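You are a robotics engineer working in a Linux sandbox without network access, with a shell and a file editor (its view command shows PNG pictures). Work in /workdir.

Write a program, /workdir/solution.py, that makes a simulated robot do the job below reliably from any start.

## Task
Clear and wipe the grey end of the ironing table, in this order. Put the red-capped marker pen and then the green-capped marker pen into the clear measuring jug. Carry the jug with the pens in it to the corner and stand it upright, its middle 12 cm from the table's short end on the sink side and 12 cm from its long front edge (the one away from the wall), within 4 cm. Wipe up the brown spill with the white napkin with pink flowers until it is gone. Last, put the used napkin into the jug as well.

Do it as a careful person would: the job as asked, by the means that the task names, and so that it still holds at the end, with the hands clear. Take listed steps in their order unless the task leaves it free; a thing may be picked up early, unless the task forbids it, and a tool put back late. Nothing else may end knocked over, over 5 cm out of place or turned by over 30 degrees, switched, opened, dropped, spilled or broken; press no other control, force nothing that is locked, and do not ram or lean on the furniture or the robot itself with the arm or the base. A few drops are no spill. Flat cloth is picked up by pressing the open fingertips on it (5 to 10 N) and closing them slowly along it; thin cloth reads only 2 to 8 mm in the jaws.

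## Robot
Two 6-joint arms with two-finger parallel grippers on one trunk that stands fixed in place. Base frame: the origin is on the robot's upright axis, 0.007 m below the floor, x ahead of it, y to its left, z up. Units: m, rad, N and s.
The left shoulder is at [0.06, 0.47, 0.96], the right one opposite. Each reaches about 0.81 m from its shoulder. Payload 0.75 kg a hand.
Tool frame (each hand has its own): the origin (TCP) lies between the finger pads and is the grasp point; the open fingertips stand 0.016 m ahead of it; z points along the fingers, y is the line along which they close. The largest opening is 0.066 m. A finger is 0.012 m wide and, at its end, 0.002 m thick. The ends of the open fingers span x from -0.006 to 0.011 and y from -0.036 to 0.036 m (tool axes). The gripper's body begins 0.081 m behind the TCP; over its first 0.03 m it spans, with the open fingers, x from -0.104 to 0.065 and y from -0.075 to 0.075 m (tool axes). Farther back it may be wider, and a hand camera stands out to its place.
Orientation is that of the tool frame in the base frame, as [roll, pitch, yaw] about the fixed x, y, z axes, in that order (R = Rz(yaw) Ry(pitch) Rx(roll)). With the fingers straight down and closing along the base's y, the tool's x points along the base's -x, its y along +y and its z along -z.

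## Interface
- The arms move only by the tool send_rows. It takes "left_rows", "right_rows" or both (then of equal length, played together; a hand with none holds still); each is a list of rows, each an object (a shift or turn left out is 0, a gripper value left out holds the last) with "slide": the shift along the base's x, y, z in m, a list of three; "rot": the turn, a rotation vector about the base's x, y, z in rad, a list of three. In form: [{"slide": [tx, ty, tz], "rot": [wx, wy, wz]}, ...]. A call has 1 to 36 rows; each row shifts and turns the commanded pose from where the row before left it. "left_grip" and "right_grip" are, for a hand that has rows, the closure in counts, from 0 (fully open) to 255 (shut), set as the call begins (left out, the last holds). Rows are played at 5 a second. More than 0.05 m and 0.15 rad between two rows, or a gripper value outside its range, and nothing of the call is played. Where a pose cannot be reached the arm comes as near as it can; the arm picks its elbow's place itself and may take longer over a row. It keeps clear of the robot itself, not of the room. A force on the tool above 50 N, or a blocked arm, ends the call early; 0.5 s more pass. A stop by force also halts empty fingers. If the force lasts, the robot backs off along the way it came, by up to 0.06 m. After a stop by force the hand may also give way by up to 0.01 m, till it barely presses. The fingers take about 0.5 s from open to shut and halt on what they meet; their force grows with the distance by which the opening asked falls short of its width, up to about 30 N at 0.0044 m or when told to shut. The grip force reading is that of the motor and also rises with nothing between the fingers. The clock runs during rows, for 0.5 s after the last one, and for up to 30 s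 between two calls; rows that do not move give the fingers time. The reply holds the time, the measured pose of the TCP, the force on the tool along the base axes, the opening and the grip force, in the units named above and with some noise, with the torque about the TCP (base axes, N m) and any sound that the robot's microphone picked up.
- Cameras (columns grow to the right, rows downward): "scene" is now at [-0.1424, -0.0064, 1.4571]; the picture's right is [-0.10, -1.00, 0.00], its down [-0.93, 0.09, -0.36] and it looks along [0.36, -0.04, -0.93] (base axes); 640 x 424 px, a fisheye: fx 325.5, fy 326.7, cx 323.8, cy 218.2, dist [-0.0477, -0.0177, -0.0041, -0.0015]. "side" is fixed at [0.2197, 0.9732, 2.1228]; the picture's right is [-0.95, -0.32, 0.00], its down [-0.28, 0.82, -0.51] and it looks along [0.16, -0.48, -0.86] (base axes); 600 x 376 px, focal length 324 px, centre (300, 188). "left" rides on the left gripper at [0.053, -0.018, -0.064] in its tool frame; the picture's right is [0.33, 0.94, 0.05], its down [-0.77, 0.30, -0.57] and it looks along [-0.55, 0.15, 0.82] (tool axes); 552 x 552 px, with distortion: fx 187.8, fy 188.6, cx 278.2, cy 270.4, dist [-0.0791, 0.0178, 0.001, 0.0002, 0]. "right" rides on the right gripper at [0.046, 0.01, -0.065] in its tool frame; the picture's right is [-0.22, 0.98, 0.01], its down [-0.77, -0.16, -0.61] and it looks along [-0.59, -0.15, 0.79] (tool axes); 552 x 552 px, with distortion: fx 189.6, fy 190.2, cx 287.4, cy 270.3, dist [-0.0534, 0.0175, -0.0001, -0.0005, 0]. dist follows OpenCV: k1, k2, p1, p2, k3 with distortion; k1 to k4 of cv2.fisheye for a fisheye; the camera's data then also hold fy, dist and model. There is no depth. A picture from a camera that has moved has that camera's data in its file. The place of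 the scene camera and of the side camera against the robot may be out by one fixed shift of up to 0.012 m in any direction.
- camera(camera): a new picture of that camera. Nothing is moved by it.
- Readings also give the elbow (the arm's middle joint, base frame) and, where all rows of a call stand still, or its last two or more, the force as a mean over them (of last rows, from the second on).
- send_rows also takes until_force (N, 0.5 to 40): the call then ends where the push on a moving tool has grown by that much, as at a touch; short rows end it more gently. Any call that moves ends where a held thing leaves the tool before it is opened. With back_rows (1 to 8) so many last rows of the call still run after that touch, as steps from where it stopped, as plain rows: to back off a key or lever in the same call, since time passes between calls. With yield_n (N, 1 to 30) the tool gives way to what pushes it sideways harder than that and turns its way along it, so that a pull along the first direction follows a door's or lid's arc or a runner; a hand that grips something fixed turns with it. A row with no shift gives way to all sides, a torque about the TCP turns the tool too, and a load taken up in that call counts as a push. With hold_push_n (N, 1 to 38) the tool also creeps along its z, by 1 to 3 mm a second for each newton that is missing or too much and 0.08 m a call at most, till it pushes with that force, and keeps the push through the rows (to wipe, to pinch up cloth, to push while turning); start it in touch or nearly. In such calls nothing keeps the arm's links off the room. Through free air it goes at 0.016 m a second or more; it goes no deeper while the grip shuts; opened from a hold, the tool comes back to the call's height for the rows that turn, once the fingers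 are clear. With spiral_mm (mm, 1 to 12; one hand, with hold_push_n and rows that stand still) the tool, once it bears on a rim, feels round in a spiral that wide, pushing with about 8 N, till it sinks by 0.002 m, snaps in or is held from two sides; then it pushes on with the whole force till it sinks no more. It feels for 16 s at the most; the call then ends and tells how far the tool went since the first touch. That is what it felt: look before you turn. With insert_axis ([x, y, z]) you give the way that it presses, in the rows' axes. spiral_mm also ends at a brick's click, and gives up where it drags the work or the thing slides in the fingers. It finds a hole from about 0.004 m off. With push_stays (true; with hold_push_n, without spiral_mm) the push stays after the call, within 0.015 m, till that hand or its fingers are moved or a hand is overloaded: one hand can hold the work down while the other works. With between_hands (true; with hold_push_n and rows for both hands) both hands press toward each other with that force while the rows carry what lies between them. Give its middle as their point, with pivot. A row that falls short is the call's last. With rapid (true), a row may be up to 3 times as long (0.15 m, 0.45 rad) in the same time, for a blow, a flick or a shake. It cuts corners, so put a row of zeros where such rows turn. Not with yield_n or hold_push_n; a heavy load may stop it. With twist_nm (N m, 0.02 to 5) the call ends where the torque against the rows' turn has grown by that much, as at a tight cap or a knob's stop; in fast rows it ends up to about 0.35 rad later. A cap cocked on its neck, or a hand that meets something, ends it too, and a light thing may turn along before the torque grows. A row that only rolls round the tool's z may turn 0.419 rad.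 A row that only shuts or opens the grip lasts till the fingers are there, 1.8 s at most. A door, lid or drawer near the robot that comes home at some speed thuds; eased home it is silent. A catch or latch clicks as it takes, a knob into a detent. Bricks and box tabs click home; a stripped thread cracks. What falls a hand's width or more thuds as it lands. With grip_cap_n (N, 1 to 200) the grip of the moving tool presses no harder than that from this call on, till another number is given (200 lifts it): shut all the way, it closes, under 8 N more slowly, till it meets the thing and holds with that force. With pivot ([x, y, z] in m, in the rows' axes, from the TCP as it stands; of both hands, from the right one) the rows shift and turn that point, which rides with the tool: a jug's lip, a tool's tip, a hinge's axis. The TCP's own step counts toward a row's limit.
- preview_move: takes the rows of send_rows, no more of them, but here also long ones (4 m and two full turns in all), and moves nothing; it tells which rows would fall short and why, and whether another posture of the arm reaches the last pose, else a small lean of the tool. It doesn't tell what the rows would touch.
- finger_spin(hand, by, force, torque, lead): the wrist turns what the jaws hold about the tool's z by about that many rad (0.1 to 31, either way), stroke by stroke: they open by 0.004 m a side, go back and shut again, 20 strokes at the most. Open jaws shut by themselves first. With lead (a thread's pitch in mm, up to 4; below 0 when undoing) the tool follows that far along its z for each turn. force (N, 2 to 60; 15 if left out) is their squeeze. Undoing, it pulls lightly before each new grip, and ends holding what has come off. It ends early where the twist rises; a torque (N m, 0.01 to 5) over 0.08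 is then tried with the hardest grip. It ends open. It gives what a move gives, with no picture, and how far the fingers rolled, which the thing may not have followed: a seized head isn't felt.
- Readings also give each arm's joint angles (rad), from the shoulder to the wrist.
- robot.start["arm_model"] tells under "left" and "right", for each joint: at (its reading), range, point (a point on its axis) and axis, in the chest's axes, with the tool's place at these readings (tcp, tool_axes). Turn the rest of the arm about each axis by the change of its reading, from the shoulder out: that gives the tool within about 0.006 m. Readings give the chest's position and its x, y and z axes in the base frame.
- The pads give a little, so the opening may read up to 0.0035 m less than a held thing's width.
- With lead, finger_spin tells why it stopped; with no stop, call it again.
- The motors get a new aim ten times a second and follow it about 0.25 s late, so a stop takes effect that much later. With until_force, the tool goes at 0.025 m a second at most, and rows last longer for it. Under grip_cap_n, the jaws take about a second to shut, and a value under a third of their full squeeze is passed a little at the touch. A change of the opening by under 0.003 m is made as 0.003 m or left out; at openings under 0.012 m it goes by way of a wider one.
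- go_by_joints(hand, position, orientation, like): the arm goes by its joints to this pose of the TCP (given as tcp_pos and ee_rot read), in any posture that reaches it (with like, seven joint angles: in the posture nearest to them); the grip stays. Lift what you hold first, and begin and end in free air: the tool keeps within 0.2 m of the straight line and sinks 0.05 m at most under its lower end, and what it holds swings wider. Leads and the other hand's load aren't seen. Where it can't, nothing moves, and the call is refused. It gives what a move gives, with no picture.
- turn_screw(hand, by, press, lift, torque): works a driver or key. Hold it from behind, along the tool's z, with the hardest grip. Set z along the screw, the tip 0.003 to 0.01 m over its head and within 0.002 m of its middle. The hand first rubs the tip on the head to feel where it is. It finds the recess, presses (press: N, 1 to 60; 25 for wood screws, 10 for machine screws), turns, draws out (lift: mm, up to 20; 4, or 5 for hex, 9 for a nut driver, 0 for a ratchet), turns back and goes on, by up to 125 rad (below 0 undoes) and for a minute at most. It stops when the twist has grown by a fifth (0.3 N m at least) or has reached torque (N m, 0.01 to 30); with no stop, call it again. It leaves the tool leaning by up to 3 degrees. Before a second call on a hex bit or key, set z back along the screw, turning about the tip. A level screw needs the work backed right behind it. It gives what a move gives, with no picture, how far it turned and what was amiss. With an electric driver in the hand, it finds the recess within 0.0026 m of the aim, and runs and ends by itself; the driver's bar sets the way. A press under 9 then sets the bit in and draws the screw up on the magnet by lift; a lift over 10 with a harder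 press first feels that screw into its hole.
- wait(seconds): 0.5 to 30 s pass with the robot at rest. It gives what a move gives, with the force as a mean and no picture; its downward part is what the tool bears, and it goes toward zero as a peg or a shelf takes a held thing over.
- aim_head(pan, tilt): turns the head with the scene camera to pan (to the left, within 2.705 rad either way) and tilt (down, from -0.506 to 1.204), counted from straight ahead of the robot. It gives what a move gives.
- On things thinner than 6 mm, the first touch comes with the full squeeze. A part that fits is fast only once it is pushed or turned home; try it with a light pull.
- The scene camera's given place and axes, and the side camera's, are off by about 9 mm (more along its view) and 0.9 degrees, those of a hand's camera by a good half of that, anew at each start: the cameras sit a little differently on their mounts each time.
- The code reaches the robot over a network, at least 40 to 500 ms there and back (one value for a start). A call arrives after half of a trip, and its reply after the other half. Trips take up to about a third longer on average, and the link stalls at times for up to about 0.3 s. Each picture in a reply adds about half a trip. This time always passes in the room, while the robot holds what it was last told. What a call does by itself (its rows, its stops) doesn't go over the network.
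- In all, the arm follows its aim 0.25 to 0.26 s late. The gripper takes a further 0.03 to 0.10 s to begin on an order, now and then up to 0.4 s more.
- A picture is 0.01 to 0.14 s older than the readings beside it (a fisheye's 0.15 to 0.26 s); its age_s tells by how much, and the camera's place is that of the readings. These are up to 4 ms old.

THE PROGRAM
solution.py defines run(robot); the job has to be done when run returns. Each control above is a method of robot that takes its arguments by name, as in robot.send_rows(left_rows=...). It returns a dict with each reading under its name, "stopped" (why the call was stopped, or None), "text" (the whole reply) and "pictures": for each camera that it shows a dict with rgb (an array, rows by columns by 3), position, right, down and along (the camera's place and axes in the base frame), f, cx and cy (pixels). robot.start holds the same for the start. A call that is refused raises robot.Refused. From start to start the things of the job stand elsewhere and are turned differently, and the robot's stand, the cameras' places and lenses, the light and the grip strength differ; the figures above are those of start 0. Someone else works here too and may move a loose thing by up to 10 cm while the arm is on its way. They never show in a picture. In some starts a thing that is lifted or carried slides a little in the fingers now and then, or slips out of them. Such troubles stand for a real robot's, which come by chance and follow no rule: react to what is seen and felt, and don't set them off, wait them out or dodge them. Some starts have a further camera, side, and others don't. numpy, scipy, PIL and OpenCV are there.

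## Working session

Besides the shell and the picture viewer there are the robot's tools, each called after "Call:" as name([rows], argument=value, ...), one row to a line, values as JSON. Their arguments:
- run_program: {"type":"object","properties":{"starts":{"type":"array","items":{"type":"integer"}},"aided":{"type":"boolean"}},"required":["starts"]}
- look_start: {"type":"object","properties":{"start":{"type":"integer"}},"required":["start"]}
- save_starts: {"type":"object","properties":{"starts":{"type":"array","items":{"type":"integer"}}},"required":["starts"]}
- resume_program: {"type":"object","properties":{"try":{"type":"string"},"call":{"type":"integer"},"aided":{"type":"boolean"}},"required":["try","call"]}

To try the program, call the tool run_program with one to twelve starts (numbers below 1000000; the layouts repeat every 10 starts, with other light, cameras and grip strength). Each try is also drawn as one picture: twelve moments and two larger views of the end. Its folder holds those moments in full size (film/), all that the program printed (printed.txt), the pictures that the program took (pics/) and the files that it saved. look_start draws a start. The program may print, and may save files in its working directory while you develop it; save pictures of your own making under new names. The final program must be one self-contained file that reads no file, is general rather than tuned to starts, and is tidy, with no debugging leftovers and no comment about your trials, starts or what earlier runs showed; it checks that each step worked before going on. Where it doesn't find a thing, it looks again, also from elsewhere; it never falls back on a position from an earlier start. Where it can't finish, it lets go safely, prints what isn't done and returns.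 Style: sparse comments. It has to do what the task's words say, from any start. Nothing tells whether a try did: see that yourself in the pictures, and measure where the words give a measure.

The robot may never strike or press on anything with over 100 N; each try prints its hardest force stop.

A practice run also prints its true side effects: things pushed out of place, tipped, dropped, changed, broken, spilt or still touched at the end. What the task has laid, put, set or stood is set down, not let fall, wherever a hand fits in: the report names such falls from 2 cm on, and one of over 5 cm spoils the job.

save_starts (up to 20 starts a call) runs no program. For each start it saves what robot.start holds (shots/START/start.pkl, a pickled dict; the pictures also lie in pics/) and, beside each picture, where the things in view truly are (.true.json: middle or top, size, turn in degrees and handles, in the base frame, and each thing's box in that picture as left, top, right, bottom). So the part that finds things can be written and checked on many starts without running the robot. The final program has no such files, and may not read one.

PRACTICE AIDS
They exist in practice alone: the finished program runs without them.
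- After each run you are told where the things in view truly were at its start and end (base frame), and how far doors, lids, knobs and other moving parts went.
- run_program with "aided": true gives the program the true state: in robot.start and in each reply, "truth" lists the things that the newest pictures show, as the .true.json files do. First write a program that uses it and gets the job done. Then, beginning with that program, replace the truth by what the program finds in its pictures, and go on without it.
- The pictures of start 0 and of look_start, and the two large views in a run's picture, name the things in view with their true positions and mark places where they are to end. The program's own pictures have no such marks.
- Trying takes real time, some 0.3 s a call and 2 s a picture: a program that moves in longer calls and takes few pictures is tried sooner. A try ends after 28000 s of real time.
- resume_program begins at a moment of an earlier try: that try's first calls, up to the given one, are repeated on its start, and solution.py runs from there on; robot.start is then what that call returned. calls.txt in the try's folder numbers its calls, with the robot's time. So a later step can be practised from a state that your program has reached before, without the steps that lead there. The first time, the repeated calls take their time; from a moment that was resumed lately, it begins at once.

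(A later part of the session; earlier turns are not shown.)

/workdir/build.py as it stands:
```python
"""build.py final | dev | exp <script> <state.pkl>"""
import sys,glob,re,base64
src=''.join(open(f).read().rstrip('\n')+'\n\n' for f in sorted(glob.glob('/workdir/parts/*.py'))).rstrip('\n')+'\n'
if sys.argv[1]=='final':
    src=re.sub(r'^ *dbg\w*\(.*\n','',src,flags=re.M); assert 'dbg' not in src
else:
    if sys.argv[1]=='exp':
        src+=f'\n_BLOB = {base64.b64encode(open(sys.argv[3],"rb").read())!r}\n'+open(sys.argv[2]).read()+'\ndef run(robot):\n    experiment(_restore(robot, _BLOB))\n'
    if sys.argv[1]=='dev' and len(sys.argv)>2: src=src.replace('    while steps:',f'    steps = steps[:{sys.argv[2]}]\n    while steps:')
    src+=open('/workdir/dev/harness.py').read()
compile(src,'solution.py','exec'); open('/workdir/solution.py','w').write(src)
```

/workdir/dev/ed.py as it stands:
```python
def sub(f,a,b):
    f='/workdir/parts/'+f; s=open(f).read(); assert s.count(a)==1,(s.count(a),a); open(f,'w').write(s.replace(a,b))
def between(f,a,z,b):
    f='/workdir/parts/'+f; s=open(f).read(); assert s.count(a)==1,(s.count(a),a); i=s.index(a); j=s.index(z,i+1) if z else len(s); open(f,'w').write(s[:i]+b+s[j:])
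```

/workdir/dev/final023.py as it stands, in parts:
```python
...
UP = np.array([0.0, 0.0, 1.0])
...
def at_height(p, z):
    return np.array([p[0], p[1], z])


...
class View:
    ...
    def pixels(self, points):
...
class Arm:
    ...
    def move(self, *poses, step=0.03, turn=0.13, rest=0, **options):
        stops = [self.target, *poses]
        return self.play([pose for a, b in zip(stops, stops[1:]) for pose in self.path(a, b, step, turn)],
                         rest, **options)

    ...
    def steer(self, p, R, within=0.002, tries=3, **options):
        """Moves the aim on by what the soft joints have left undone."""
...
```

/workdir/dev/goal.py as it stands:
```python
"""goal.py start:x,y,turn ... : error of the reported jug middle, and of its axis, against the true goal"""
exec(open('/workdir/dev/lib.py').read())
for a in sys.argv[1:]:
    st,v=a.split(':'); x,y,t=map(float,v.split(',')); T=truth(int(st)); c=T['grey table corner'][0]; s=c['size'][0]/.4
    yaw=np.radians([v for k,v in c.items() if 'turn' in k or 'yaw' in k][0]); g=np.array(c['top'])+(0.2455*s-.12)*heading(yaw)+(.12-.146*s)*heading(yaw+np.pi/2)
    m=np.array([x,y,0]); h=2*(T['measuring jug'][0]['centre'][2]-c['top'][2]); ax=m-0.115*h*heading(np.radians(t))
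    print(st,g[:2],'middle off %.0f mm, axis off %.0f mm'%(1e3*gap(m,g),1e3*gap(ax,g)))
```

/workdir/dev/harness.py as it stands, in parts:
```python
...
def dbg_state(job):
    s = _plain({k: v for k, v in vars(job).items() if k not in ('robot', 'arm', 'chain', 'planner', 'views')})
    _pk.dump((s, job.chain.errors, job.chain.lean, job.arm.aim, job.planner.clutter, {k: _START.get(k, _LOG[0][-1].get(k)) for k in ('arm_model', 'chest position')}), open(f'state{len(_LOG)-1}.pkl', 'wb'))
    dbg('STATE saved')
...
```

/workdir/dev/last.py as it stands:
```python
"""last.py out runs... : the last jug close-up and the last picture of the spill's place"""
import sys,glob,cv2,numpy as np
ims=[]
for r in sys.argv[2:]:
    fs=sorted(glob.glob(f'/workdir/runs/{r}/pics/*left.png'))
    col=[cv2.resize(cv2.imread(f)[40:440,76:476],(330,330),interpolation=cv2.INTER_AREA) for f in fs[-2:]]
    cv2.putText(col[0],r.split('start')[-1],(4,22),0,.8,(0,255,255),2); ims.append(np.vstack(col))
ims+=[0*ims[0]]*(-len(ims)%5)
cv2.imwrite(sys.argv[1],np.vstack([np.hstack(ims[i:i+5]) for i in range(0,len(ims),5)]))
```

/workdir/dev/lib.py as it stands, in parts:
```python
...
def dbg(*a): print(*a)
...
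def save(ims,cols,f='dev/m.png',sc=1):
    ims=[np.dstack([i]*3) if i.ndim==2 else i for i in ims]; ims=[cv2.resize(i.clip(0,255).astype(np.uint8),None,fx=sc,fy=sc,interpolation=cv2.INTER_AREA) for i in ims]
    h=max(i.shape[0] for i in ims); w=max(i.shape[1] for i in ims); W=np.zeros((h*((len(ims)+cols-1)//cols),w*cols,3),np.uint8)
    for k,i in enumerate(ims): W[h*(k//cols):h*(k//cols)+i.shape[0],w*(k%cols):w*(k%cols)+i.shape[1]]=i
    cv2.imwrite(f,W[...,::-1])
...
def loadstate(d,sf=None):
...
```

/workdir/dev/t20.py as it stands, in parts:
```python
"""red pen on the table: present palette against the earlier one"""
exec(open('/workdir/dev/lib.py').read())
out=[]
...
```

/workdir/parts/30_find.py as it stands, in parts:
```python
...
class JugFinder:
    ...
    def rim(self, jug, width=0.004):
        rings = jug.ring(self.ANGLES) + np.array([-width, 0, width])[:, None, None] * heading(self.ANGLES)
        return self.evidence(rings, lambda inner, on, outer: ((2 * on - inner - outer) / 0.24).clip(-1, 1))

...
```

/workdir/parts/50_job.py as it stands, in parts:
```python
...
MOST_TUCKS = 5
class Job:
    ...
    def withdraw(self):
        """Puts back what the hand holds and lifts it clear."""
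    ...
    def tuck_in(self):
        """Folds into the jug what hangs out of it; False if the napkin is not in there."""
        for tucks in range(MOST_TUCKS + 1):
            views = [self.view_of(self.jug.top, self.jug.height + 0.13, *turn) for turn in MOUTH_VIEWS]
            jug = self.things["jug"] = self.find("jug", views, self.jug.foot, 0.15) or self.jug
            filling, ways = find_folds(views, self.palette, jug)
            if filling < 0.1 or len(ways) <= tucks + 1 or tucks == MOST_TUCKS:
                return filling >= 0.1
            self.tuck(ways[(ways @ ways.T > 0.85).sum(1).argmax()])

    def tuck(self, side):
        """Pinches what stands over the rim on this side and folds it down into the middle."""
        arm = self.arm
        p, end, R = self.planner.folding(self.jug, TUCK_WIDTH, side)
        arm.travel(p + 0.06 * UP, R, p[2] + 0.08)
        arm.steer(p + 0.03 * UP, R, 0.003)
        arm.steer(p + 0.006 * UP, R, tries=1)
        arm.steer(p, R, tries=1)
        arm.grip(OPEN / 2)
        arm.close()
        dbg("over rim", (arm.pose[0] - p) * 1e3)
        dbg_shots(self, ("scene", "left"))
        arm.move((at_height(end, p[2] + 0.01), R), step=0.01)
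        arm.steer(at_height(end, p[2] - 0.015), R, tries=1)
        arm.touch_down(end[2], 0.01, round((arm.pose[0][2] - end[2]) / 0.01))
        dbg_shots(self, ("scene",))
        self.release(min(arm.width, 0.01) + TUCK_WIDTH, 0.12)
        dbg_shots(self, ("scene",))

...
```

View /workdir/dev/m.png

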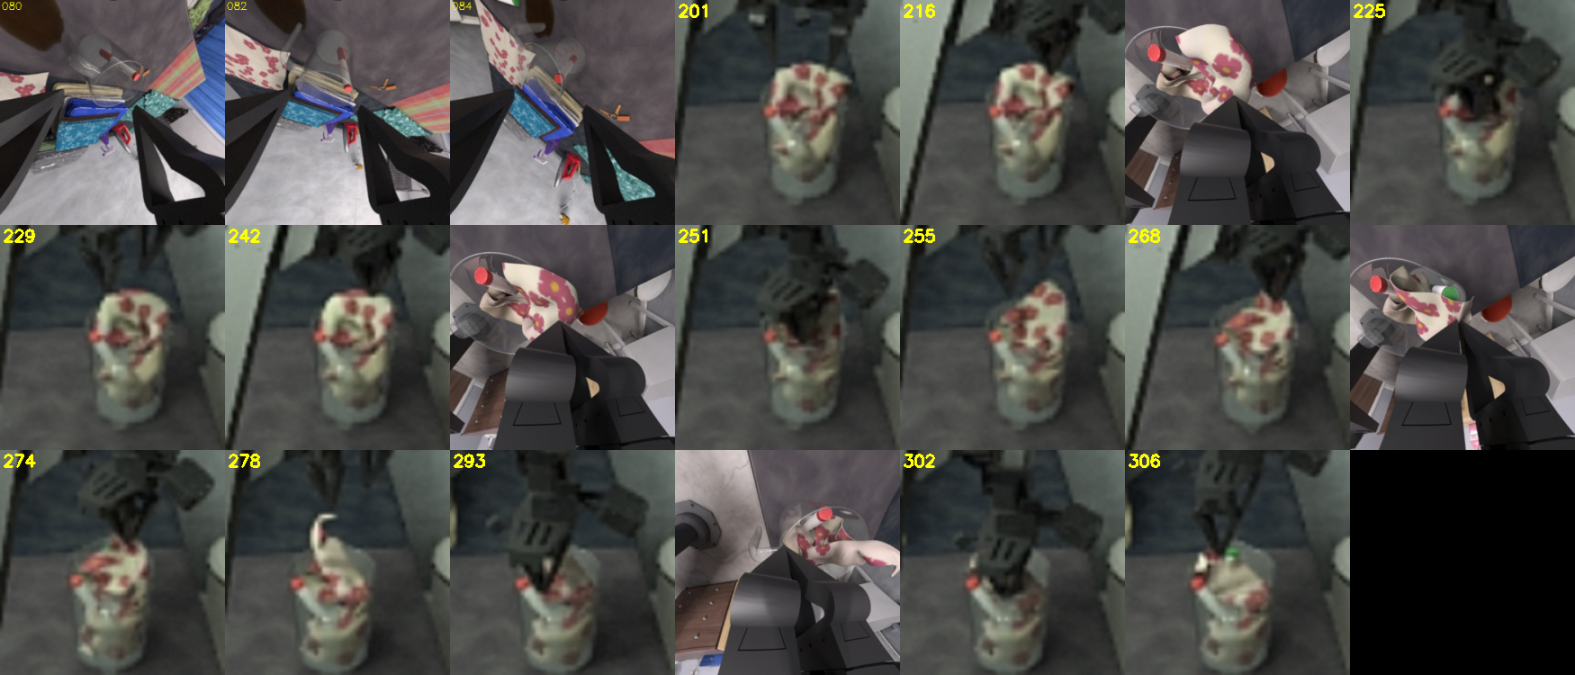

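```bash
cd /workdir && python - <<'E'
exec(open('dev/ed.py').read())
sub('50_job.py','''        arm.move((at_height(end, p[2] + 0.01), R), step=0.01)
        arm.steer(at_height(end, p[2] - 0.015), R, tries=1)
''','''        way = [at_height(end, p[2] + 0.01), at_height(end, p[2] - 0.015)]
        if not arm.holds:
            # A flap that lies flat escapes the pinch; pressing on it just inside the rim draws it in.
            inside = p - 0.014 * side
            way = [inside + 0.025 * UP, inside, inside - 0.028 * UP, (inside - 0.028 * UP + 2 * end) / 3]
        for q in way:
            arm.steer(q, R, tries=1)
''')
E
cat > dev/e5.py <<'E'
def experiment(job):
    job.taken = None
    print(job.tuck_in()); dbg_state(job); job.withdraw()
E
cat > dev/tk.py <<'E'
"""tk.py runs... : scene crops of the jug after each tuck"""
exec(open('/workdir/dev/lib.py').read())
ims=[]
for r in sys.argv[1:]:
    J=loadstate(r); os.system(f"grep -E -B1 'over rim|folds' runs/{r}/dbg.txt | grep -E '255|folds' | sed -E 's/.* w ([0-9.]+) .*/   width \\1/' | cut -c1-100")
    for k in sorted(J.S)[-15:]:
        s=J.S[k]; c=s.pixels(J.things['jug'].top).astype(int)
        ims.append(cv2.resize(s.rgb[c[1]-45:c[1]+45,c[0]-45:c[0]+45],(170,170),interpolation=cv2.INTER_CUBIC)); cv2.putText(ims[-1],str(k),(3,18),0,.6,(255,255,0),2)
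    ims.append(cv2.resize(J.V[sorted(J.V)[-2]].rgb[20:320,130:430],(170,170),interpolation=cv2.INTER_AREA))
save(ims,9)
E
python build.py exp dev/e5.py runs/025_start456786/state201.pkl
```

```text
(no output)
```

Call:
resume_program(try="024_start456786", call=180, aided=false)

```text
start 456786: the program ran to its end; ended at 448 s after 59 calls; force stops 0; side effects: none; picture: runs/027_start456786/film.png
truly, at the start (base frame, m): marker pen middle [0.558, 0.724, 0.746], turned -15.0 degrees; measuring jug middle [0.319, 0.93, 0.804], turned -142.0 degrees; marker pen middle [0.579, 0.787, 0.746], turned -39.0 degrees; grey table corner top [0.419, 0.783, 0.738], turned -39.0 degrees; flowered napkin middle [0.676, 0.964, 0.738], its own corners [[0.485, 0.933, 0.738], [0.69, 0.783, 0.739], [0.849, 0.988, 0.738], [0.645, 1.137, 0.738]], 100% lying open; small brass cash box key middle [0.7, -0.681, 0.845], turned -39.0 degrees
truly, at the end (base frame, m): marker pen middle [0.463, 0.702, 0.801], turned -17.0 degrees; measuring jug middle [0.475, 0.696, 0.804], turned -138.0 degrees; marker pen middle [0.485, 0.711, 0.793], turned -22.0 degrees; grey table corner top [0.419, 0.783, 0.738], turned -39.0 degrees; flowered napkin middle [0.497, 0.703, 0.799], its own corners [[0.437, 0.685, 0.882], [0.506, 0.667, 0.752], [0.54, 0.733, 0.877], [0.452, 0.722, 0.75]], 12% lying open; small brass cash box key middle [0.7, -0.681, 0.845], turned -39.0 degrees; cash box lock middle [0.72, -0.692, 0.844], turned to -0.0 degrees (shut 0.0, open 90.0)
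truly, parts that move: right brass key turns from -60 (shut) to 60 (open) degrees: -60 at the start, -60 to -60 on the way, -60 at the end; left brass key turns from -60 (shut) to 60 (open) degrees: -60 at the start, -60 to -60 on the way, -60 at the end; cash box lock turns from 0 (shut) to 90 (open) degrees: -0 at the start, -0 to -0 on the way, -0 at the end
True
```

```bash
cd /workdir && OMP_NUM_THREADS=1 python dev/tk.py 027_start456786
```

```text
[7] folds 0.5014 [ 0  1  2  3  4  5  6  7  8  9 10 11 12 35 36 37 38 39 40 41 42 71]
   width 0.0
[32] folds 0.4815 [ 2 35 36 37 38 39 40 41 42]
   width 0.0
[58] folds 0.3713 []
```

View /workdir/dev/m.png

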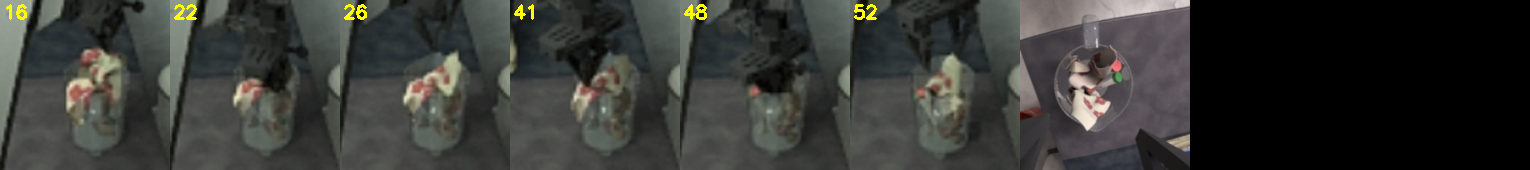

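```bash
cd /workdir && grep -c "still hangs" parts/50_job.py; python - <<'E'
exec(open('dev/ed.py').read())
sub('50_job.py','''            if filling < 0.1 or len(ways) <= tucks + 1 or tucks == MOST_TUCKS:
                return filling >= 0.1
            self.tuck(ways[(ways @ ways.T > 0.85).sum(1).argmax()])
''','''            if filling < 0.1 or len(ways) <= tucks + 1:
                return filling >= 0.1
            if tucks < MOST_TUCKS:
                self.tuck(ways[(ways @ ways.T > 0.85).sum(1).argmax()])
        print("The napkin is in the jug, but part of it still hangs over the rim.")
        return True
''')
E
python build.py exp dev/e5.py runs/025_start456786/state201.pkl
```

```text
0
```

Call:
resume_program(try="025_start456786", call=201, aided=false)

```text
start 456786: the program ran to its end; ended at 486 s after 58 calls; force stops 0; side effects: none; picture: runs/028_start456786/film.png
truly, at the start (base frame, m): marker pen middle [0.558, 0.724, 0.746], turned -15.0 degrees; measuring jug middle [0.319, 0.93, 0.804], turned -142.0 degrees; marker pen middle [0.579, 0.787, 0.746], turned -39.0 degrees; grey table corner top [0.419, 0.783, 0.738], turned -39.0 degrees; flowered napkin middle [0.676, 0.964, 0.738], its own corners [[0.485, 0.933, 0.738], [0.69, 0.783, 0.739], [0.849, 0.988, 0.738], [0.645, 1.137, 0.738]], 100% lying open; small brass cash box key middle [0.7, -0.681, 0.845], turned -39.0 degrees
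truly, at the end (base frame, m): marker pen middle [0.487, 0.713, 0.799], turned -40.0 degrees; measuring jug middle [0.489, 0.698, 0.804], turned -142.0 degrees; marker pen middle [0.527, 0.727, 0.802], turned -139.0 degrees; grey table corner top [0.419, 0.783, 0.738], turned -39.0 degrees; flowered napkin middle [0.504, 0.697, 0.796], its own corners [[0.461, 0.731, 0.792], [0.522, 0.669, 0.755], [0.526, 0.742, 0.862], [0.488, 0.729, 0.742]], 12% lying open; small brass cash box key middle [0.7, -0.681, 0.845], turned -39.0 degrees; cash box lock middle [0.72, -0.692, 0.844], turned to -0.0 degrees (shut 0.0, open 90.0)
truly, parts that move: right brass key turns from -60 (shut) to 60 (open) degrees: -60 at the start, -60 to -60 on the way, -60 at the end; left brass key turns from -60 (shut) to 60 (open) degrees: -60 at the start, -60 to -60 on the way, -60 at the end; cash box lock turns from 0 (shut) to 90 (open) degrees: -0 at the start, -0 to -0 on the way, -0 at the end
True
```

```bash
cd /workdir && OMP_NUM_THREADS=1 python dev/tk.py $(ls runs | tail -1); python build.py final; awk 'length>120' solution.py; grep -c dbg solution.py
```

```text
[7] folds 0.6977 [ 0  1  2  3  4  5  6  7  8  9 10 11 12 13 14 15 67 68 69 70 71]
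   width 0.0
[33] folds 0.7418 [ 0  1  2  3  4  5  6  7  8 69 70 71]
   width 0.0
[57] folds 0.5434 []
0
```

View /workdir/dev/m.png

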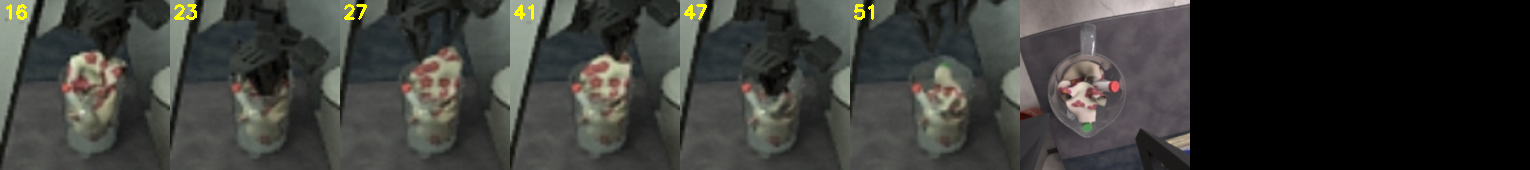

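```bash
cd /workdir && python build.py final && grep -c -E "dbg|_BLOB" solution.py; ls runs | tail -2; sed -n '/def tuck_in/,/def check_result/p' solution.py
```

```text
0
027_start456786
028_start456786
    def tuck_in(self):
        """Folds into the jug what hangs out of it; False if the napkin is not in there."""
        for tucks in range(MOST_TUCKS + 1):
            views = [self.view_of(self.jug.top, self.jug.height + 0.13, *turn) for turn in MOUTH_VIEWS]
            jug = self.things["jug"] = self.find("jug", views, self.jug.foot, 0.15) or self.jug
            filling, ways = find_folds(views, self.palette, jug)
            if filling < 0.1 or len(ways) <= tucks + 1:
                return filling >= 0.1
            if tucks < MOST_TUCKS:
                self.tuck(ways[(ways @ ways.T > 0.85).sum(1).argmax()])
        print("The napkin is in the jug, but part of it still hangs over the rim.")
        return True

    def tuck(self, side):
        """Pinches what stands over the rim on this side and folds it down into the middle."""
        arm = self.arm
        p, end, R = self.planner.folding(self.jug, TUCK_WIDTH, side)
        arm.travel(p + 0.06 * UP, R, p[2] + 0.08)
        arm.steer(p + 0.03 * UP, R, 0.003)
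        arm.steer(p + 0.006 * UP, R, tries=1)
        arm.steer(p, R, tries=1)
        arm.grip(OPEN / 2)
        arm.close()
        way = [at_height(end, p[2] + 0.01), at_height(end, p[2] - 0.015)]
        if not arm.holds:
            # A flap that lies flat escapes the pinch; pressing on it just inside the rim draws it in.
            inside = p - 0.014 * side
            way = [inside + 0.025 * UP, inside, inside - 0.028 * UP, (inside - 0.028 * UP + 2 * end) / 3]
        for q in way:
            arm.steer(q, R, tries=1)
        arm.touch_down(end[2], 0.01, round((arm.pose[0][2] - end[2]) / 0.01))
        self.release(min(arm.width, 0.01) + TUCK_WIDTH, 0.12)

    def check_result(self):
```

Call:
run_program(starts=[500010,511121,522232,533343,544454,555565,566676,577787,588898,599909,610016,621121], aided=false)

```text
start 500010: the program ran to its end; ended at 396 s after 225 calls; force stops 0; side effects: none; picture: runs/029_start500010/film.png
truly, at the start (base frame, m): marker pen middle [0.552, 0.609, 0.763], turned 153.0 degrees; measuring jug middle [0.417, 0.865, 0.821], turned -51.0 degrees; marker pen middle [0.605, 0.69, 0.763], turned 152.0 degrees; grey table corner top [0.457, 0.706, 0.755], turned -51.0 degrees; flowered napkin middle [0.754, 0.829, 0.755], its own corners [[0.557, 0.841, 0.755], [0.727, 0.646, 0.756], [0.932, 0.814, 0.755], [0.762, 1.009, 0.755]], 100% lying open; lint roller middle [0.61, -0.519, 0.857], turned -31.0 degrees; grimy old sponge middle [0.634, -0.671, 0.847]; small brass cash box key middle [0.414, -0.825, 0.861], turned -51.0 degrees; cash box lock middle [0.43, -0.84, 0.86], turned to -0.0 degrees (shut 0.0, open 90.0)
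truly, at the end (base frame, m): marker pen middle [0.518, 0.616, 0.816], turned -47.0 degrees; measuring jug middle [0.51, 0.606, 0.821], turned -42.0 degrees; marker pen middle [0.488, 0.615, 0.81], turned 108.0 degrees; grey table corner top [0.457, 0.706, 0.755], turned -51.0 degrees; flowered napkin middle [0.494, 0.6, 0.823], its own corners [[0.503, 0.597, 0.759], [0.478, 0.577, 0.788], [0.541, 0.624, 0.834], [0.501, 0.593, 0.791]], 11% lying open; lint roller middle [0.61, -0.519, 0.857], turned -31.0 degrees; grimy old sponge middle [0.634, -0.671, 0.847]; folded teal batik headscarf middle [0.624, 1.065, 0.866], its own corners [[0.471, 1.072, 0.866], [0.475, 1.068, 0.868], [0.478, 1.07, 0.87], [0.481, 1.076, 0.87]], 27% lying open; small brass cash box key middle [0.414, -0.825, 0.861], turned -51.0 degrees; folded brown cloth middle [0.617, 1.07, 0.859], its own corners [[0.45, 1.074, 0.86], [0.456, 1.071, 0.861], [0.459, 1.073, 0.863], [0.461, 1.08, 0.864]], 27% lying open; folded blue jersey middle [0.584, 1.078, 0.837]; cash box lock middle [0.43, -0.84, 0.86], turned to -0.0 degrees (shut 0.0, open 90.0); folded white shirt middle [0.587, 1.085, 0.799]; folded beige trousers middle [0.59, 1.072, 0.768]
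truly, parts that move: cash box lock turns from 0 (shut) to 90 (open) degrees: -0 at the start, -0 to -0 on the way, -0 at the end; left brass key turns from -60 (shut) to 60 (open) degrees: -60 at the start, -60 to -60 on the way, -60 at the end; right brass key turns from -60 (shut) to 60 (open) degrees: -60 at the start, -60 to -60 on the way, -60 at the end

start 511121: the program ran to its end; ended at 326 s after 182 calls; force stops 0; side effects: none; picture: runs/029_start511121/film.png
truly, at the start (base frame, m): marker pen middle [0.442, 0.667, 0.755], turned 142.0 degrees; measuring jug middle [0.235, 0.878, 0.818], turned -52.0 degrees; marker pen middle [0.446, 0.752, 0.755], turned -11.0 degrees; grey table corner top [0.291, 0.736, 0.746], turned -40.0 degrees; flowered napkin middle [0.557, 0.918, 0.747], its own corners [[0.36, 0.889, 0.747], [0.568, 0.732, 0.747], [0.735, 0.94, 0.747], [0.527, 1.096, 0.747]], 100% lying open; lint roller middle [0.694, -0.434, 0.848], turned -20.0 degrees; grimy old sponge middle [0.749, -0.579, 0.838]
truly, at the end (base frame, m): marker pen middle [0.369, 0.684, 0.815], turned -113.0 degrees; measuring jug middle [0.375, 0.645, 0.818], turned -58.0 degrees; marker pen middle [0.366, 0.646, 0.805], turned -23.0 degrees; grey table corner top [0.291, 0.736, 0.746], turned -40.0 degrees; flowered napkin middle [0.358, 0.66, 0.812], its own corners [[0.333, 0.688, 0.75], [0.371, 0.653, 0.76], [0.404, 0.655, 0.75], [0.387, 0.702, 0.816]], 14% lying open; lint roller middle [0.694, -0.434, 0.848], turned -20.0 degrees; folded teal batik headscarf middle [0.38, 1.122, 0.857], its own corners [[0.228, 1.097, 0.858], [0.233, 1.095, 0.86], [0.236, 1.097, 0.861], [0.237, 1.104, 0.862]], 27% lying open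; folded brown cloth middle [0.372, 1.126, 0.851], its own corners [[0.208, 1.096, 0.851], [0.214, 1.093, 0.853], [0.217, 1.096, 0.855], [0.218, 1.103, 0.856]], 27% lying open; folded blue jersey middle [0.338, 1.127, 0.828]; grimy old sponge middle [0.749, -0.579, 0.838]; folded white shirt middle [0.34, 1.135, 0.79]; folded beige trousers middle [0.345, 1.123, 0.759]
truly, parts that move: right brass key turns from -60 (shut) to 60 (open) degrees: -60 at the start, -60 to -60 on the way, -60 at the end; left brass key turns from -60 (shut) to 60 (open) degrees: -60 at the start, -60 to -60 on the way, -60 at the end

start 522232: the program ran to its end; ended at 437 s after 223 calls; force stops 0; side effects: none; picture: runs/029_start522232/film.png
truly, at the start (base frame, m): marker pen middle [0.509, 0.711, 0.825], turned 164.0 degrees; measuring jug middle [0.288, 1.013, 0.897], turned -152.0 degrees; marker pen middle [0.562, 0.805, 0.825], turned 146.0 degrees; grey table corner top [0.376, 0.834, 0.815], turned -49.0 degrees; flowered napkin middle [0.694, 0.985, 0.816], its own corners [[0.477, 0.987, 0.816], [0.675, 0.783, 0.816], [0.89, 0.978, 0.816], [0.693, 1.182, 0.816]], 100% lying open; lint roller middle [0.61, -0.497, 0.928], turned -29.0 degrees; small brass cash box key middle [0.404, -0.832, 0.937], turned -49.0 degrees
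truly, at the end (base frame, m): marker pen middle [0.442, 0.746, 0.895], turned 112.0 degrees; measuring jug middle [0.43, 0.705, 0.897], turned -148.0 degrees; marker pen middle [0.452, 0.714, 0.883], turned 80.0 degrees; grey table corner top [0.376, 0.834, 0.815], turned -49.0 degrees; flowered napkin middle [0.449, 0.703, 0.879], its own corners [[0.392, 0.725, 0.82], [0.43, 0.669, 0.82], [0.49, 0.719, 0.834], [0.436, 0.743, 0.936]], 15% lying open; lint roller middle [0.61, -0.497, 0.928], turned -29.0 degrees; folded teal batik headscarf middle [0.539, 1.235, 0.936], its own corners [[0.371, 1.234, 0.937], [0.376, 1.23, 0.939], [0.379, 1.233, 0.941], [0.382, 1.239, 0.942]], 27% lying open; folded brown cloth middle [0.531, 1.241, 0.929], its own corners [[0.348, 1.236, 0.93], [0.355, 1.232, 0.932], [0.358, 1.235, 0.934], [0.361, 1.242, 0.935]], 26% lying open; small brass cash box key middle [0.404, -0.832, 0.937], turned -49.0 degrees; folded blue jersey middle [0.494, 1.248, 0.905]
truly, parts that move: left brass key turns from -60 (shut) to 60 (open) degrees: -60 at the start, -60 to -60 on the way, -60 at the end; right brass key turns from -60 (shut) to 60 (open) degrees: -60 at the start, -60 to -60 on the way, -60 at the end
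The fingers have lost the green pen; looking for it.

start 533343: the program ran to its end; ended at 302 s after 172 calls; force stops 0; side effects: none; picture: runs/029_start533343/film.png
truly, at the start (base frame, m): marker pen middle [0.5, 0.582, 0.837], turned 99.0 degrees; measuring jug middle [0.274, 0.881, 0.908], turned -171.0 degrees; marker pen middle [0.525, 0.664, 0.837], turned -49.0 degrees; grey table corner top [0.347, 0.719, 0.827], turned -50.0 degrees; flowered napkin middle [0.672, 0.864, 0.828], its own corners [[0.453, 0.872, 0.828], [0.648, 0.661, 0.828], [0.869, 0.853, 0.828], [0.675, 1.064, 0.828]], 100% lying open; lint roller middle [0.554, -0.629, 0.941], turned -30.0 degrees
truly, at the end (base frame, m): marker pen middle [0.397, 0.612, 0.905], turned -32.0 degrees; measuring jug middle [0.407, 0.593, 0.908], turned -149.0 degrees; marker pen middle [0.424, 0.607, 0.893], turned -74.0 degrees; grey table corner top [0.347, 0.719, 0.827], turned -50.0 degrees; flowered napkin middle [0.426, 0.593, 0.903], its own corners [[0.42, 0.592, 0.874], [0.395, 0.555, 0.855], [0.449, 0.634, 0.832], [0.428, 0.633, 0.911]], 12% lying open; lint roller middle [0.554, -0.629, 0.941], turned -30.0 degrees; folded teal batik headscarf middle [0.52, 1.12, 0.949], its own corners [[0.351, 1.123, 0.95], [0.356, 1.119, 0.952], [0.36, 1.121, 0.954], [0.363, 1.128, 0.955]], 27% lying open; folded brown cloth middle [0.513, 1.126, 0.942], its own corners [[0.329, 1.125, 0.943], [0.335, 1.121, 0.945], [0.338, 1.124, 0.947], [0.341, 1.132, 0.948]], 26% lying open; folded blue jersey middle [0.476, 1.134, 0.917]
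truly, parts that move: left brass key turns from -60 (shut) to 60 (open) degrees: -60 at the start, -60 to -60 on the way, -60 at the end; right brass key turns from -60 (shut) to 60 (open) degrees: -60 at the start, -60 to -60 on the way, -60 at the end

start 544454: the program ran to its end; ended at 401 s after 215 calls; force stops 0; side effects: none; picture: runs/029_start544454/film.png
truly, at the start (base frame, m): marker pen middle [0.454, 0.637, 0.772], turned -37.0 degrees; measuring jug middle [0.259, 0.897, 0.834], turned -44.0 degrees; marker pen middle [0.516, 0.707, 0.772], turned 127.0 degrees; grey table corner top [0.321, 0.743, 0.764], turned -44.0 degrees; flowered napkin middle [0.603, 0.905, 0.764], its own corners [[0.403, 0.892, 0.764], [0.6, 0.718, 0.765], [0.785, 0.914, 0.764], [0.587, 1.088, 0.764]], 100% lying open
truly, at the end (base frame, m): marker pen middle [0.397, 0.664, 0.822], turned -37.0 degrees; measuring jug middle [0.398, 0.647, 0.834], turned -53.0 degrees; marker pen middle [0.378, 0.666, 0.823], turned 66.0 degrees; grey table corner top [0.321, 0.743, 0.764], turned -44.0 degrees; flowered napkin middle [0.387, 0.649, 0.839], its own corners [[0.352, 0.649, 0.791], [0.429, 0.638, 0.768], [0.368, 0.652, 0.893], [0.434, 0.683, 0.856]], 13% lying open; folded teal batik headscarf middle [0.441, 1.126, 0.876], its own corners [[0.286, 1.112, 0.877], [0.291, 1.109, 0.879], [0.294, 1.111, 0.88], [0.296, 1.118, 0.881]], 27% lying open; folded brown cloth middle [0.433, 1.13, 0.87], its own corners [[0.265, 1.112, 0.87], [0.271, 1.109, 0.872], [0.274, 1.112, 0.874], [0.276, 1.119, 0.875]], 27% lying open; folded blue jersey middle [0.399, 1.134, 0.847]; folded white shirt middle [0.401, 1.141, 0.809]; folded beige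 trousers middle [0.406, 1.129, 0.777]
truly, parts that move: left brass key turns from -60 (shut) to 60 (open) degrees: -60 at the start, -60 to -60 on the way, -60 at the end; right brass key turns from -60 (shut) to 60 (open) degrees: -60 at the start, -60 to -60 on the way, -60 at the end

start 555565: the program ran to its end; ended at 449 s after 228 calls; force stops 0; side effects: none; picture: runs/029_start555565/film.png
truly, at the start (base frame, m): marker pen middle [0.485, 0.73, 0.762], turned -42.0 degrees; measuring jug middle [0.308, 0.941, 0.825], turned -42.0 degrees; marker pen middle [0.53, 0.806, 0.762], turned -158.0 degrees; grey table corner top [0.373, 0.792, 0.753], turned -42.0 degrees; flowered napkin middle [0.646, 0.963, 0.754], its own corners [[0.449, 0.942, 0.754], [0.65, 0.777, 0.754], [0.825, 0.977, 0.754], [0.624, 1.142, 0.754]], 100% lying open
truly, at the end (base frame, m): marker pen middle [0.446, 0.728, 0.821], turned -99.0 degrees; measuring jug middle [0.453, 0.697, 0.825], turned -47.0 degrees; marker pen middle [0.433, 0.709, 0.813], turned 98.0 degrees; grey table corner top [0.373, 0.792, 0.753], turned -42.0 degrees; flowered napkin middle [0.447, 0.7, 0.802], its own corners [[0.4, 0.691, 0.758], [0.451, 0.682, 0.766], [0.489, 0.687, 0.81], [0.429, 0.738, 0.796]], 12% lying open; folded teal batik headscarf middle [0.478, 1.174, 0.864], its own corners [[0.326, 1.155, 0.865], [0.331, 1.152, 0.867], [0.334, 1.155, 0.869], [0.336, 1.161, 0.869]], 27% lying open; folded brown cloth middle [0.471, 1.178, 0.858], its own corners [[0.305, 1.155, 0.859], [0.312, 1.152, 0.86], [0.314, 1.155, 0.862], [0.316, 1.162, 0.863]], 27% lying open; folded blue jersey middle [0.437, 1.181, 0.836]; folded white shirt middle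 [0.439, 1.188, 0.798]; folded beige trousers middle [0.444, 1.176, 0.767]
truly, parts that move: right brass key turns from -60 (shut) to 60 (open) degrees: -60 at the start, -60 to -60 on the way, -60 at the end; left brass key turns from -60 (shut) to 60 (open) degrees: -60 at the start, -60 to -60 on the way, -60 at the end
The fingers have lost the red pen; looking for it.

start 566676: the program ran to its end; ended at 443 s after 244 calls; force stops 0; side effects: none; picture: runs/029_start566676/film.png
truly, at the start (base frame, m): marker pen middle [0.558, 0.724, 0.746], turned -15.0 degrees; measuring jug middle [0.319, 0.93, 0.804], turned -142.0 degrees; marker pen middle [0.579, 0.787, 0.746], turned -39.0 degrees; grey table corner top [0.419, 0.783, 0.738], turned -39.0 degrees; flowered napkin middle [0.676, 0.964, 0.738], its own corners [[0.485, 0.933, 0.738], [0.69, 0.783, 0.739], [0.849, 0.988, 0.738], [0.645, 1.137, 0.738]], 100% lying open; small brass cash box key middle [0.7, -0.681, 0.845], turned -39.0 degrees; cash box lock middle [0.72, -0.692, 0.844], turned to -0.0 degrees (shut 0.0, open 90.0)
truly, at the end (base frame, m): marker pen middle [0.506, 0.718, 0.793], turned 144.0 degrees; measuring jug middle [0.488, 0.701, 0.804], turned -134.0 degrees; marker pen middle [0.483, 0.721, 0.794], turned -111.0 degrees; grey table corner top [0.419, 0.783, 0.738], turned -39.0 degrees; flowered napkin middle [0.494, 0.716, 0.807], its own corners [[0.475, 0.73, 0.747], [0.458, 0.718, 0.75], [0.539, 0.726, 0.766], [0.509, 0.751, 0.763]], 10% lying open; folded teal batik headscarf middle [0.501, 1.161, 0.847], its own corners [[0.354, 1.134, 0.847], [0.359, 1.132, 0.849], [0.361, 1.134, 0.85], [0.363, 1.14, 0.851]], 27% lying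 open; folded brown cloth middle [0.493, 1.164, 0.84], its own corners [[0.334, 1.132, 0.841], [0.34, 1.13, 0.842], [0.342, 1.133, 0.844], [0.343, 1.14, 0.845]], 27% lying open; folded blue jersey middle [0.46, 1.165, 0.818]; right brass key middle [0.211, 1.049, 0.739], turned to -60.0 degrees (shut -60.0, open 60.0); folded white shirt middle [0.462, 1.172, 0.781]; small brass cash box key middle [0.7, -0.681, 0.845], turned -39.0 degrees; folded beige trousers middle [0.467, 1.16, 0.751]; left brass key middle [0.183, 1.06, 0.739], turned to -60.0 degrees (shut -60.0, open 60.0); cash box lock middle [0.72, -0.692, 0.844], turned to -0.0 degrees (shut 0.0, open 90.0); bunch of keys middle [0.189, 1.083, 0.741], turned -89.0 degrees
truly, parts that move: cash box lock turns from 0 (shut) to 90 (open) degrees: -0 at the start, -0 to -0 on the way, -0 at the end; right brass key turns from -60 (shut) to 60 (open) degrees: -60 at the start, -60 to -60 on the way, -60 at the end; left brass key turns from -60 (shut) to 60 (open) degrees: -60 at the start, -60 to -60 on the way, -60 at the end
The fingers have lost the green pen; looking for it.

start 577787: the program ran to its end; ended at 336 s after 182 calls; force stops 0; side effects: none; picture: runs/029_start577787/film.png
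truly, at the start (base frame, m): marker pen middle [0.477, 0.626, 0.739], turned -45.0 degrees; measuring jug middle [0.258, 0.898, 0.804], turned 133.0 degrees; marker pen middle [0.5, 0.732, 0.739], turned 157.0 degrees; grey table corner top [0.352, 0.73, 0.73], turned -43.0 degrees; flowered napkin middle [0.623, 0.89, 0.731], its own corners [[0.43, 0.875, 0.731], [0.622, 0.709, 0.731], [0.798, 0.9, 0.731], [0.606, 1.066, 0.731]], 100% lying open; lint roller middle [0.668, -0.436, 0.831], turned -23.0 degrees; grimy old sponge middle [0.712, -0.581, 0.821]; cash box lid middle [0.584, -0.822, 0.881], turned to -0.0 degrees (shut 0.0, open 105.0)
truly, at the end (base frame, m): marker pen middle [0.416, 0.663, 0.797], turned -11.0 degrees; measuring jug middle [0.412, 0.63, 0.804], turned -128.0 degrees; marker pen middle [0.428, 0.644, 0.787], turned 53.0 degrees; grey table corner top [0.352, 0.73, 0.73], turned -43.0 degrees; flowered napkin middle [0.43, 0.637, 0.795], its own corners [[0.415, 0.688, 0.741], [0.434, 0.629, 0.768], [0.468, 0.63, 0.743], [0.445, 0.657, 0.797]], 13% lying open; lint roller middle [0.668, -0.436, 0.831], turned -23.0 degrees; folded teal batik headscarf middle [0.464, 1.101, 0.839], its own corners [[0.315, 1.087, 0.84], [0.32, 1.084, 0.841], [0.323, 1.086, 0.843], [0.324, 1.092, 0.844]], 27% lying open; folded brown cloth middle [0.457, 1.105, 0.833], its own corners [[0.295, 1.087, 0.833], [0.301, 1.084, 0.835], [0.304, 1.086, 0.837], [0.305, 1.093, 0.838]], 27% lying open; folded blue jersey middle [0.424, 1.109, 0.811]; grimy old sponge middle [0.712, -0.581, 0.821]; folded white shirt middle [0.426, 1.116, 0.774]; cash box lid middle [0.584, -0.822, 0.881], turned to -0.0 degrees (shut 0.0, open 105.0); folded beige trousers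 middle [0.431, 1.104, 0.743]; left brass key middle [0.182, 1.061, 0.732], turned to -60.0 degrees (shut -60.0, open 60.0); bunch of keys middle [0.157, 1.063, 0.734], turned 12.0 degrees
truly, parts that move: cash box lid turns from 0 (shut) to 105 (open) degrees: -0 at the start, -0 to -0 on the way, -0 at the end; left brass key turns from -60 (shut) to 60 (open) degrees: -60 at the start, -60 to -60 on the way, -60 at the end; right brass key turns from -60 (shut) to 60 (open) degrees: -60 at the start, -60 to -60 on the way, -60 at the end; top left packing chest drawer slides from 0 (shut) to 387 (open) mm: 0 at the start, 0 to 0 on the way, 0 at the end

start 588898: the program ran to its end; ended at 374 s after 224 calls; force stops 0; side effects: none; picture: runs/029_start588898/film.png
truly, at the start (base frame, m): marker pen middle [0.485, 0.602, 0.743], turned -58.0 degrees; measuring jug middle [0.288, 0.862, 0.803], turned -81.0 degrees; marker pen middle [0.531, 0.671, 0.743], turned -22.0 degrees; grey table corner top [0.353, 0.699, 0.734], turned -49.0 degrees; flowered napkin middle [0.641, 0.836, 0.735], its own corners [[0.445, 0.838, 0.735], [0.624, 0.653, 0.735], [0.818, 0.83, 0.735], [0.639, 1.014, 0.735]], 100% lying open; lint roller middle [0.567, -0.503, 0.834], turned -29.0 degrees; grimy old sponge middle [0.598, -0.653, 0.826]; small brass cash box key middle [0.382, -0.81, 0.843], turned -49.0 degrees; cash box lock middle [0.399, -0.825, 0.842], turned to -0.0 degrees (shut 0.0, open 90.0); sponge middle [0.689, -0.699, 0.826]; cash box lid middle [0.447, -0.884, 0.886], turned to -0.0 degrees (shut 0.0, open 105.0)
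truly, at the end (base frame, m): marker pen middle [0.418, 0.627, 0.792], turned -2.0 degrees; measuring jug middle [0.417, 0.604, 0.803], turned -82.0 degrees; marker pen middle [0.407, 0.614, 0.791], turned -44.0 degrees; grey table corner top [0.353, 0.699, 0.734], turned -49.0 degrees; flowered napkin middle [0.414, 0.611, 0.813], its own corners [[0.438, 0.597, 0.763], [0.435, 0.603, 0.771], [0.451, 0.647, 0.774], [0.447, 0.653, 0.795]], 14% lying open; lint roller middle [0.567, -0.503, 0.834], turned -29.0 degrees; grimy old sponge middle [0.598, -0.653, 0.826]; folded teal batik headscarf middle [0.5, 1.062, 0.844], its own corners [[0.348, 1.061, 0.845], [0.353, 1.058, 0.846], [0.356, 1.06, 0.848], [0.358, 1.066, 0.849]], 27% lying open; small brass cash box key middle [0.382, -0.81, 0.843], turned -49.0 degrees; folded brown cloth middle [0.492, 1.067, 0.838], its own corners [[0.328, 1.063, 0.838], [0.334, 1.06, 0.84], [0.336, 1.062, 0.842], [0.339, 1.069, 0.843]], 27% lying open; folded blue jersey middle [0.46, 1.073, 0.816]; cash box lock middle [0.399, -0.825, 0.842], turned to -0.0 degrees (shut 0.0, open 90.0); folded white shirt middle [0.463, 1.081, 0.778]; sponge middle [0.689, -0.699, 0.826]; folded beige trousers middle [0.466, 1.068, 0.748]; left brass key middle [0.226, 1.046, 0.736], turned to -60.0 degrees (shut -60.0, open 60.0)
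truly, parts that move: cash box lock turns from 0 (shut) to 90 (open) degrees: -0 at the start, -0 to -0 on the way, -0 at the end; cash box lid turns from 0 (shut) to 105 (open) degrees: -0 at the start, -0 to -0 on the way, -0 at the end; left brass key turns from -60 (shut) to 60 (open) degrees: -60 at the start, -60 to -60 on the way, -60 at the end; right brass key turns from -60 (shut) to 60 (open) degrees: -60 at the start, -60 to -60 on the way, -60 at the end

start 599909: the program ran to its end; ended at 333 s after 180 calls; force stops 0; side effects: none; picture: runs/029_start599909/film.png
truly, at the start (base frame, m): marker pen middle [0.394, 0.719, 0.837], turned 164.0 degrees; measuring jug middle [0.205, 0.953, 0.907], turned -44.0 degrees; marker pen middle [0.466, 0.788, 0.837], turned -61.0 degrees; grey table corner top [0.274, 0.785, 0.828], turned -44.0 degrees; flowered napkin middle [0.582, 0.966, 0.828], its own corners [[0.362, 0.95, 0.828], [0.581, 0.76, 0.829], [0.781, 0.977, 0.828], [0.563, 1.166, 0.828]], 100% lying open; lint roller middle [0.631, -0.541, 0.939], turned -24.0 degrees
truly, at the end (base frame, m): marker pen middle [0.352, 0.679, 0.891], turned -7.0 degrees; measuring jug middle [0.358, 0.662, 0.907], turned -46.0 degrees; marker pen middle [0.328, 0.672, 0.892], turned 115.0 degrees; grey table corner top [0.274, 0.785, 0.828], turned -44.0 degrees; flowered napkin middle [0.342, 0.671, 0.925], its own corners [[0.297, 0.67, 0.833], [0.298, 0.653, 0.864], [0.389, 0.718, 0.97], [0.326, 0.701, 0.918]], 13% lying open; folded teal batik headscarf middle [0.403, 1.206, 0.95], its own corners [[0.233, 1.19, 0.951], [0.238, 1.187, 0.953], [0.242, 1.189, 0.955], [0.244, 1.196, 0.956]], 27% lying open; folded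 brown cloth middle [0.394, 1.211, 0.943], its own corners [[0.21, 1.19, 0.944], [0.217, 1.187, 0.946], [0.22, 1.189, 0.948], [0.222, 1.197, 0.949]], 26% lying open; folded blue jersey middle [0.357, 1.215, 0.918]; lint roller middle [0.631, -0.541, 0.939], turned -24.0 degrees
truly, parts that move: right brass key turns from -60 (shut) to 60 (open) degrees: -60 at the start, -60 to -60 on the way, -60 at the end; left brass key turns from -60 (shut) to 60 (open) degrees: -60 at the start, -60 to -60 on the way, -60 at the end

start 610016: the program ran to its end; ended at 338 s after 195 calls; force stops 0; side effects: none; picture: runs/029_start610016/film.png
truly, at the start (base frame, m): marker pen middle [0.558, 0.724, 0.746], turned -15.0 degrees; measuring jug middle [0.319, 0.93, 0.804], turned -142.0 degrees; marker pen middle [0.579, 0.787, 0.746], turned -39.0 degrees; grey table corner top [0.419, 0.783, 0.738], turned -39.0 degrees; flowered napkin middle [0.676, 0.964, 0.738], its own corners [[0.485, 0.933, 0.738], [0.69, 0.783, 0.739], [0.849, 0.988, 0.738], [0.645, 1.137, 0.738]], 100% lying open; small brass cash box key middle [0.7, -0.681, 0.845], turned -39.0 degrees
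truly, at the end (base frame, m): marker pen middle [0.494, 0.706, 0.791], turned -29.0 degrees; measuring jug middle [0.486, 0.697, 0.804], turned -142.0 degrees; marker pen middle [0.506, 0.734, 0.802], turned -70.0 degrees; grey table corner top [0.419, 0.783, 0.738], turned -39.0 degrees; flowered napkin middle [0.498, 0.7, 0.799], its own corners [[0.457, 0.695, 0.753], [0.505, 0.679, 0.748], [0.528, 0.748, 0.852], [0.48, 0.74, 0.791]], 12% lying open; folded teal batik headscarf middle [0.501, 1.161, 0.847], its own corners [[0.354, 1.134, 0.847], [0.359, 1.132, 0.849], [0.361, 1.134, 0.85], [0.363, 1.14, 0.851]], 27% lying open; folded brown cloth middle [0.493, 1.164, 0.84], its own corners [[0.334, 1.132, 0.841], [0.34, 1.13, 0.842], [0.342, 1.133, 0.844], [0.343, 1.14, 0.845]], 27% lying open; folded blue jersey middle [0.46, 1.165, 0.818]; small brass cash box key middle [0.7, -0.681, 0.845], turned -39.0 degrees; right brass key middle [0.211, 1.049, 0.739], turned to -60.0 degrees (shut -60.0, open 60.0); folded white shirt middle [0.462, 1.172, 0.781]; folded beige trousers middle [0.467, 1.16, 0.751]; left brass key middle [0.183, 1.06, 0.739], turned to -60.0 degrees (shut -60.0, open 60.0)
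truly, parts that move: right brass key turns from -60 (shut) to 60 (open) degrees: -60 at the start, -60 to -60 on the way, -60 at the end; left brass key turns from -60 (shut) to 60 (open) degrees: -60 at the start, -60 to -60 on the way, -60 at the end

start 621121: the program ran to its end; ended at 423 s after 241 calls; force stops 0; side effects: none; picture: runs/029_start621121/film.png
truly, at the start (base frame, m): marker pen middle [0.442, 0.667, 0.755], turned 142.0 degrees; measuring jug middle [0.235, 0.878, 0.818], turned -52.0 degrees; marker pen middle [0.446, 0.752, 0.755], turned -11.0 degrees; grey table corner top [0.291, 0.736, 0.746], turned -40.0 degrees; flowered napkin middle [0.557, 0.918, 0.747], its own corners [[0.36, 0.889, 0.747], [0.568, 0.732, 0.747], [0.735, 0.94, 0.747], [0.527, 1.096, 0.747]], 100% lying open; lint roller middle [0.694, -0.434, 0.848], turned -20.0 degrees; grimy old sponge middle [0.749, -0.579, 0.838]
truly, at the end (base frame, m): marker pen middle [0.343, 0.659, 0.803], turned -71.0 degrees; measuring jug middle [0.371, 0.646, 0.818], turned -52.0 degrees; marker pen middle [0.364, 0.662, 0.804], turned 107.0 degrees; grey table corner top [0.291, 0.736, 0.746], turned -40.0 degrees; flowered napkin middle [0.385, 0.662, 0.804], its own corners [[0.399, 0.68, 0.75], [0.405, 0.677, 0.763], [0.407, 0.692, 0.881], [0.388, 0.698, 0.772]], 10% lying open; lint roller middle [0.694, -0.434, 0.848], turned -20.0 degrees; folded teal batik headscarf middle [0.38, 1.122, 0.857], its own corners [[0.228, 1.097, 0.858], [0.233, 1.095, 0.86], [0.236, 1.097, 0.861], [0.237, 1.104, 0.862]], 27% lying open; folded brown cloth middle [0.372, 1.126, 0.851], its own corners [[0.208, 1.096, 0.851], [0.214, 1.093, 0.853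], [0.217, 1.096, 0.855], [0.218, 1.103, 0.856]], 27% lying open; folded blue jersey middle [0.338, 1.127, 0.828]; grimy old sponge middle [0.749, -0.579, 0.838]; folded white shirt middle [0.34, 1.135, 0.79]; folded beige trousers middle [0.345, 1.123, 0.759]
truly, parts that move: right brass key turns from -60 (shut) to 60 (open) degrees: -60 at the start, -60 to -60 on the way, -60 at the end; left brass key turns from -60 (shut) to 60 (open) degrees: -60 at the start, -60 to -60 on the way, -60 at the end; spray nozzle turns from 0 (shut) to 90 (open) degrees: 90 at the start, 90 to 90 on the way, 90 at the end
```

```bash
cd /workdir
cmp solution.py runs/029_start500010/solution.py && echo "solution.py is the file that ran"
python dev/goal.py 500010:0.51,0.606,-42 511121:0.375,0.645,-58 522232:0.43,0.705,-148 533343:0.407,0.593,-149 544454:0.398,0.647,-53 555565:0.453,0.697,-47 566676:0.488,0.701,-134 577787:0.412,0.63,-128 588898:0.417,0.604,-82 599909:0.358,0.662,-46 610016:0.486,0.697,-142 621121:0.371,0.646,-52
sed -i 's/(330,330)/(260,260)/; s/%5/%6/; s/i+5/i+6/; s/len(ims),5/len(ims),6/' dev/last.py && python dev/last.py dev/last029.png $(ls runs | grep ^029)
```

```text
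solution.py is the file that ran
500010 [0.514 0.604] middle off 4 mm, axis off 19 mm
511121 [0.367 0.646] middle off 8 mm, axis off 13 mm
522232 [0.441 0.708] middle off 12 mm, axis off 8 mm
533343 [0.41 0.59] middle off 5 mm, axis off 18 mm
544454 [0.391 0.645] middle off 7 mm, axis off 15 mm
555565 [0.445 0.7  ] middle off 8 mm, axis off 10 mm
566676 [0.494 0.701] middle off 6 mm, axis off 12 mm
577787 [0.421 0.643] middle off 15 mm, axis off 2 mm
588898 [0.413 0.602] middle off 4 mm, axis off 18 mm
599909 [0.351 0.661] middle off 7 mm, axis off 16 mm
610016 [0.494 0.701] middle off 9 mm, axis off 7 mm
621121 [0.367 0.646] middle off 4 mm, axis off 14 mm
```

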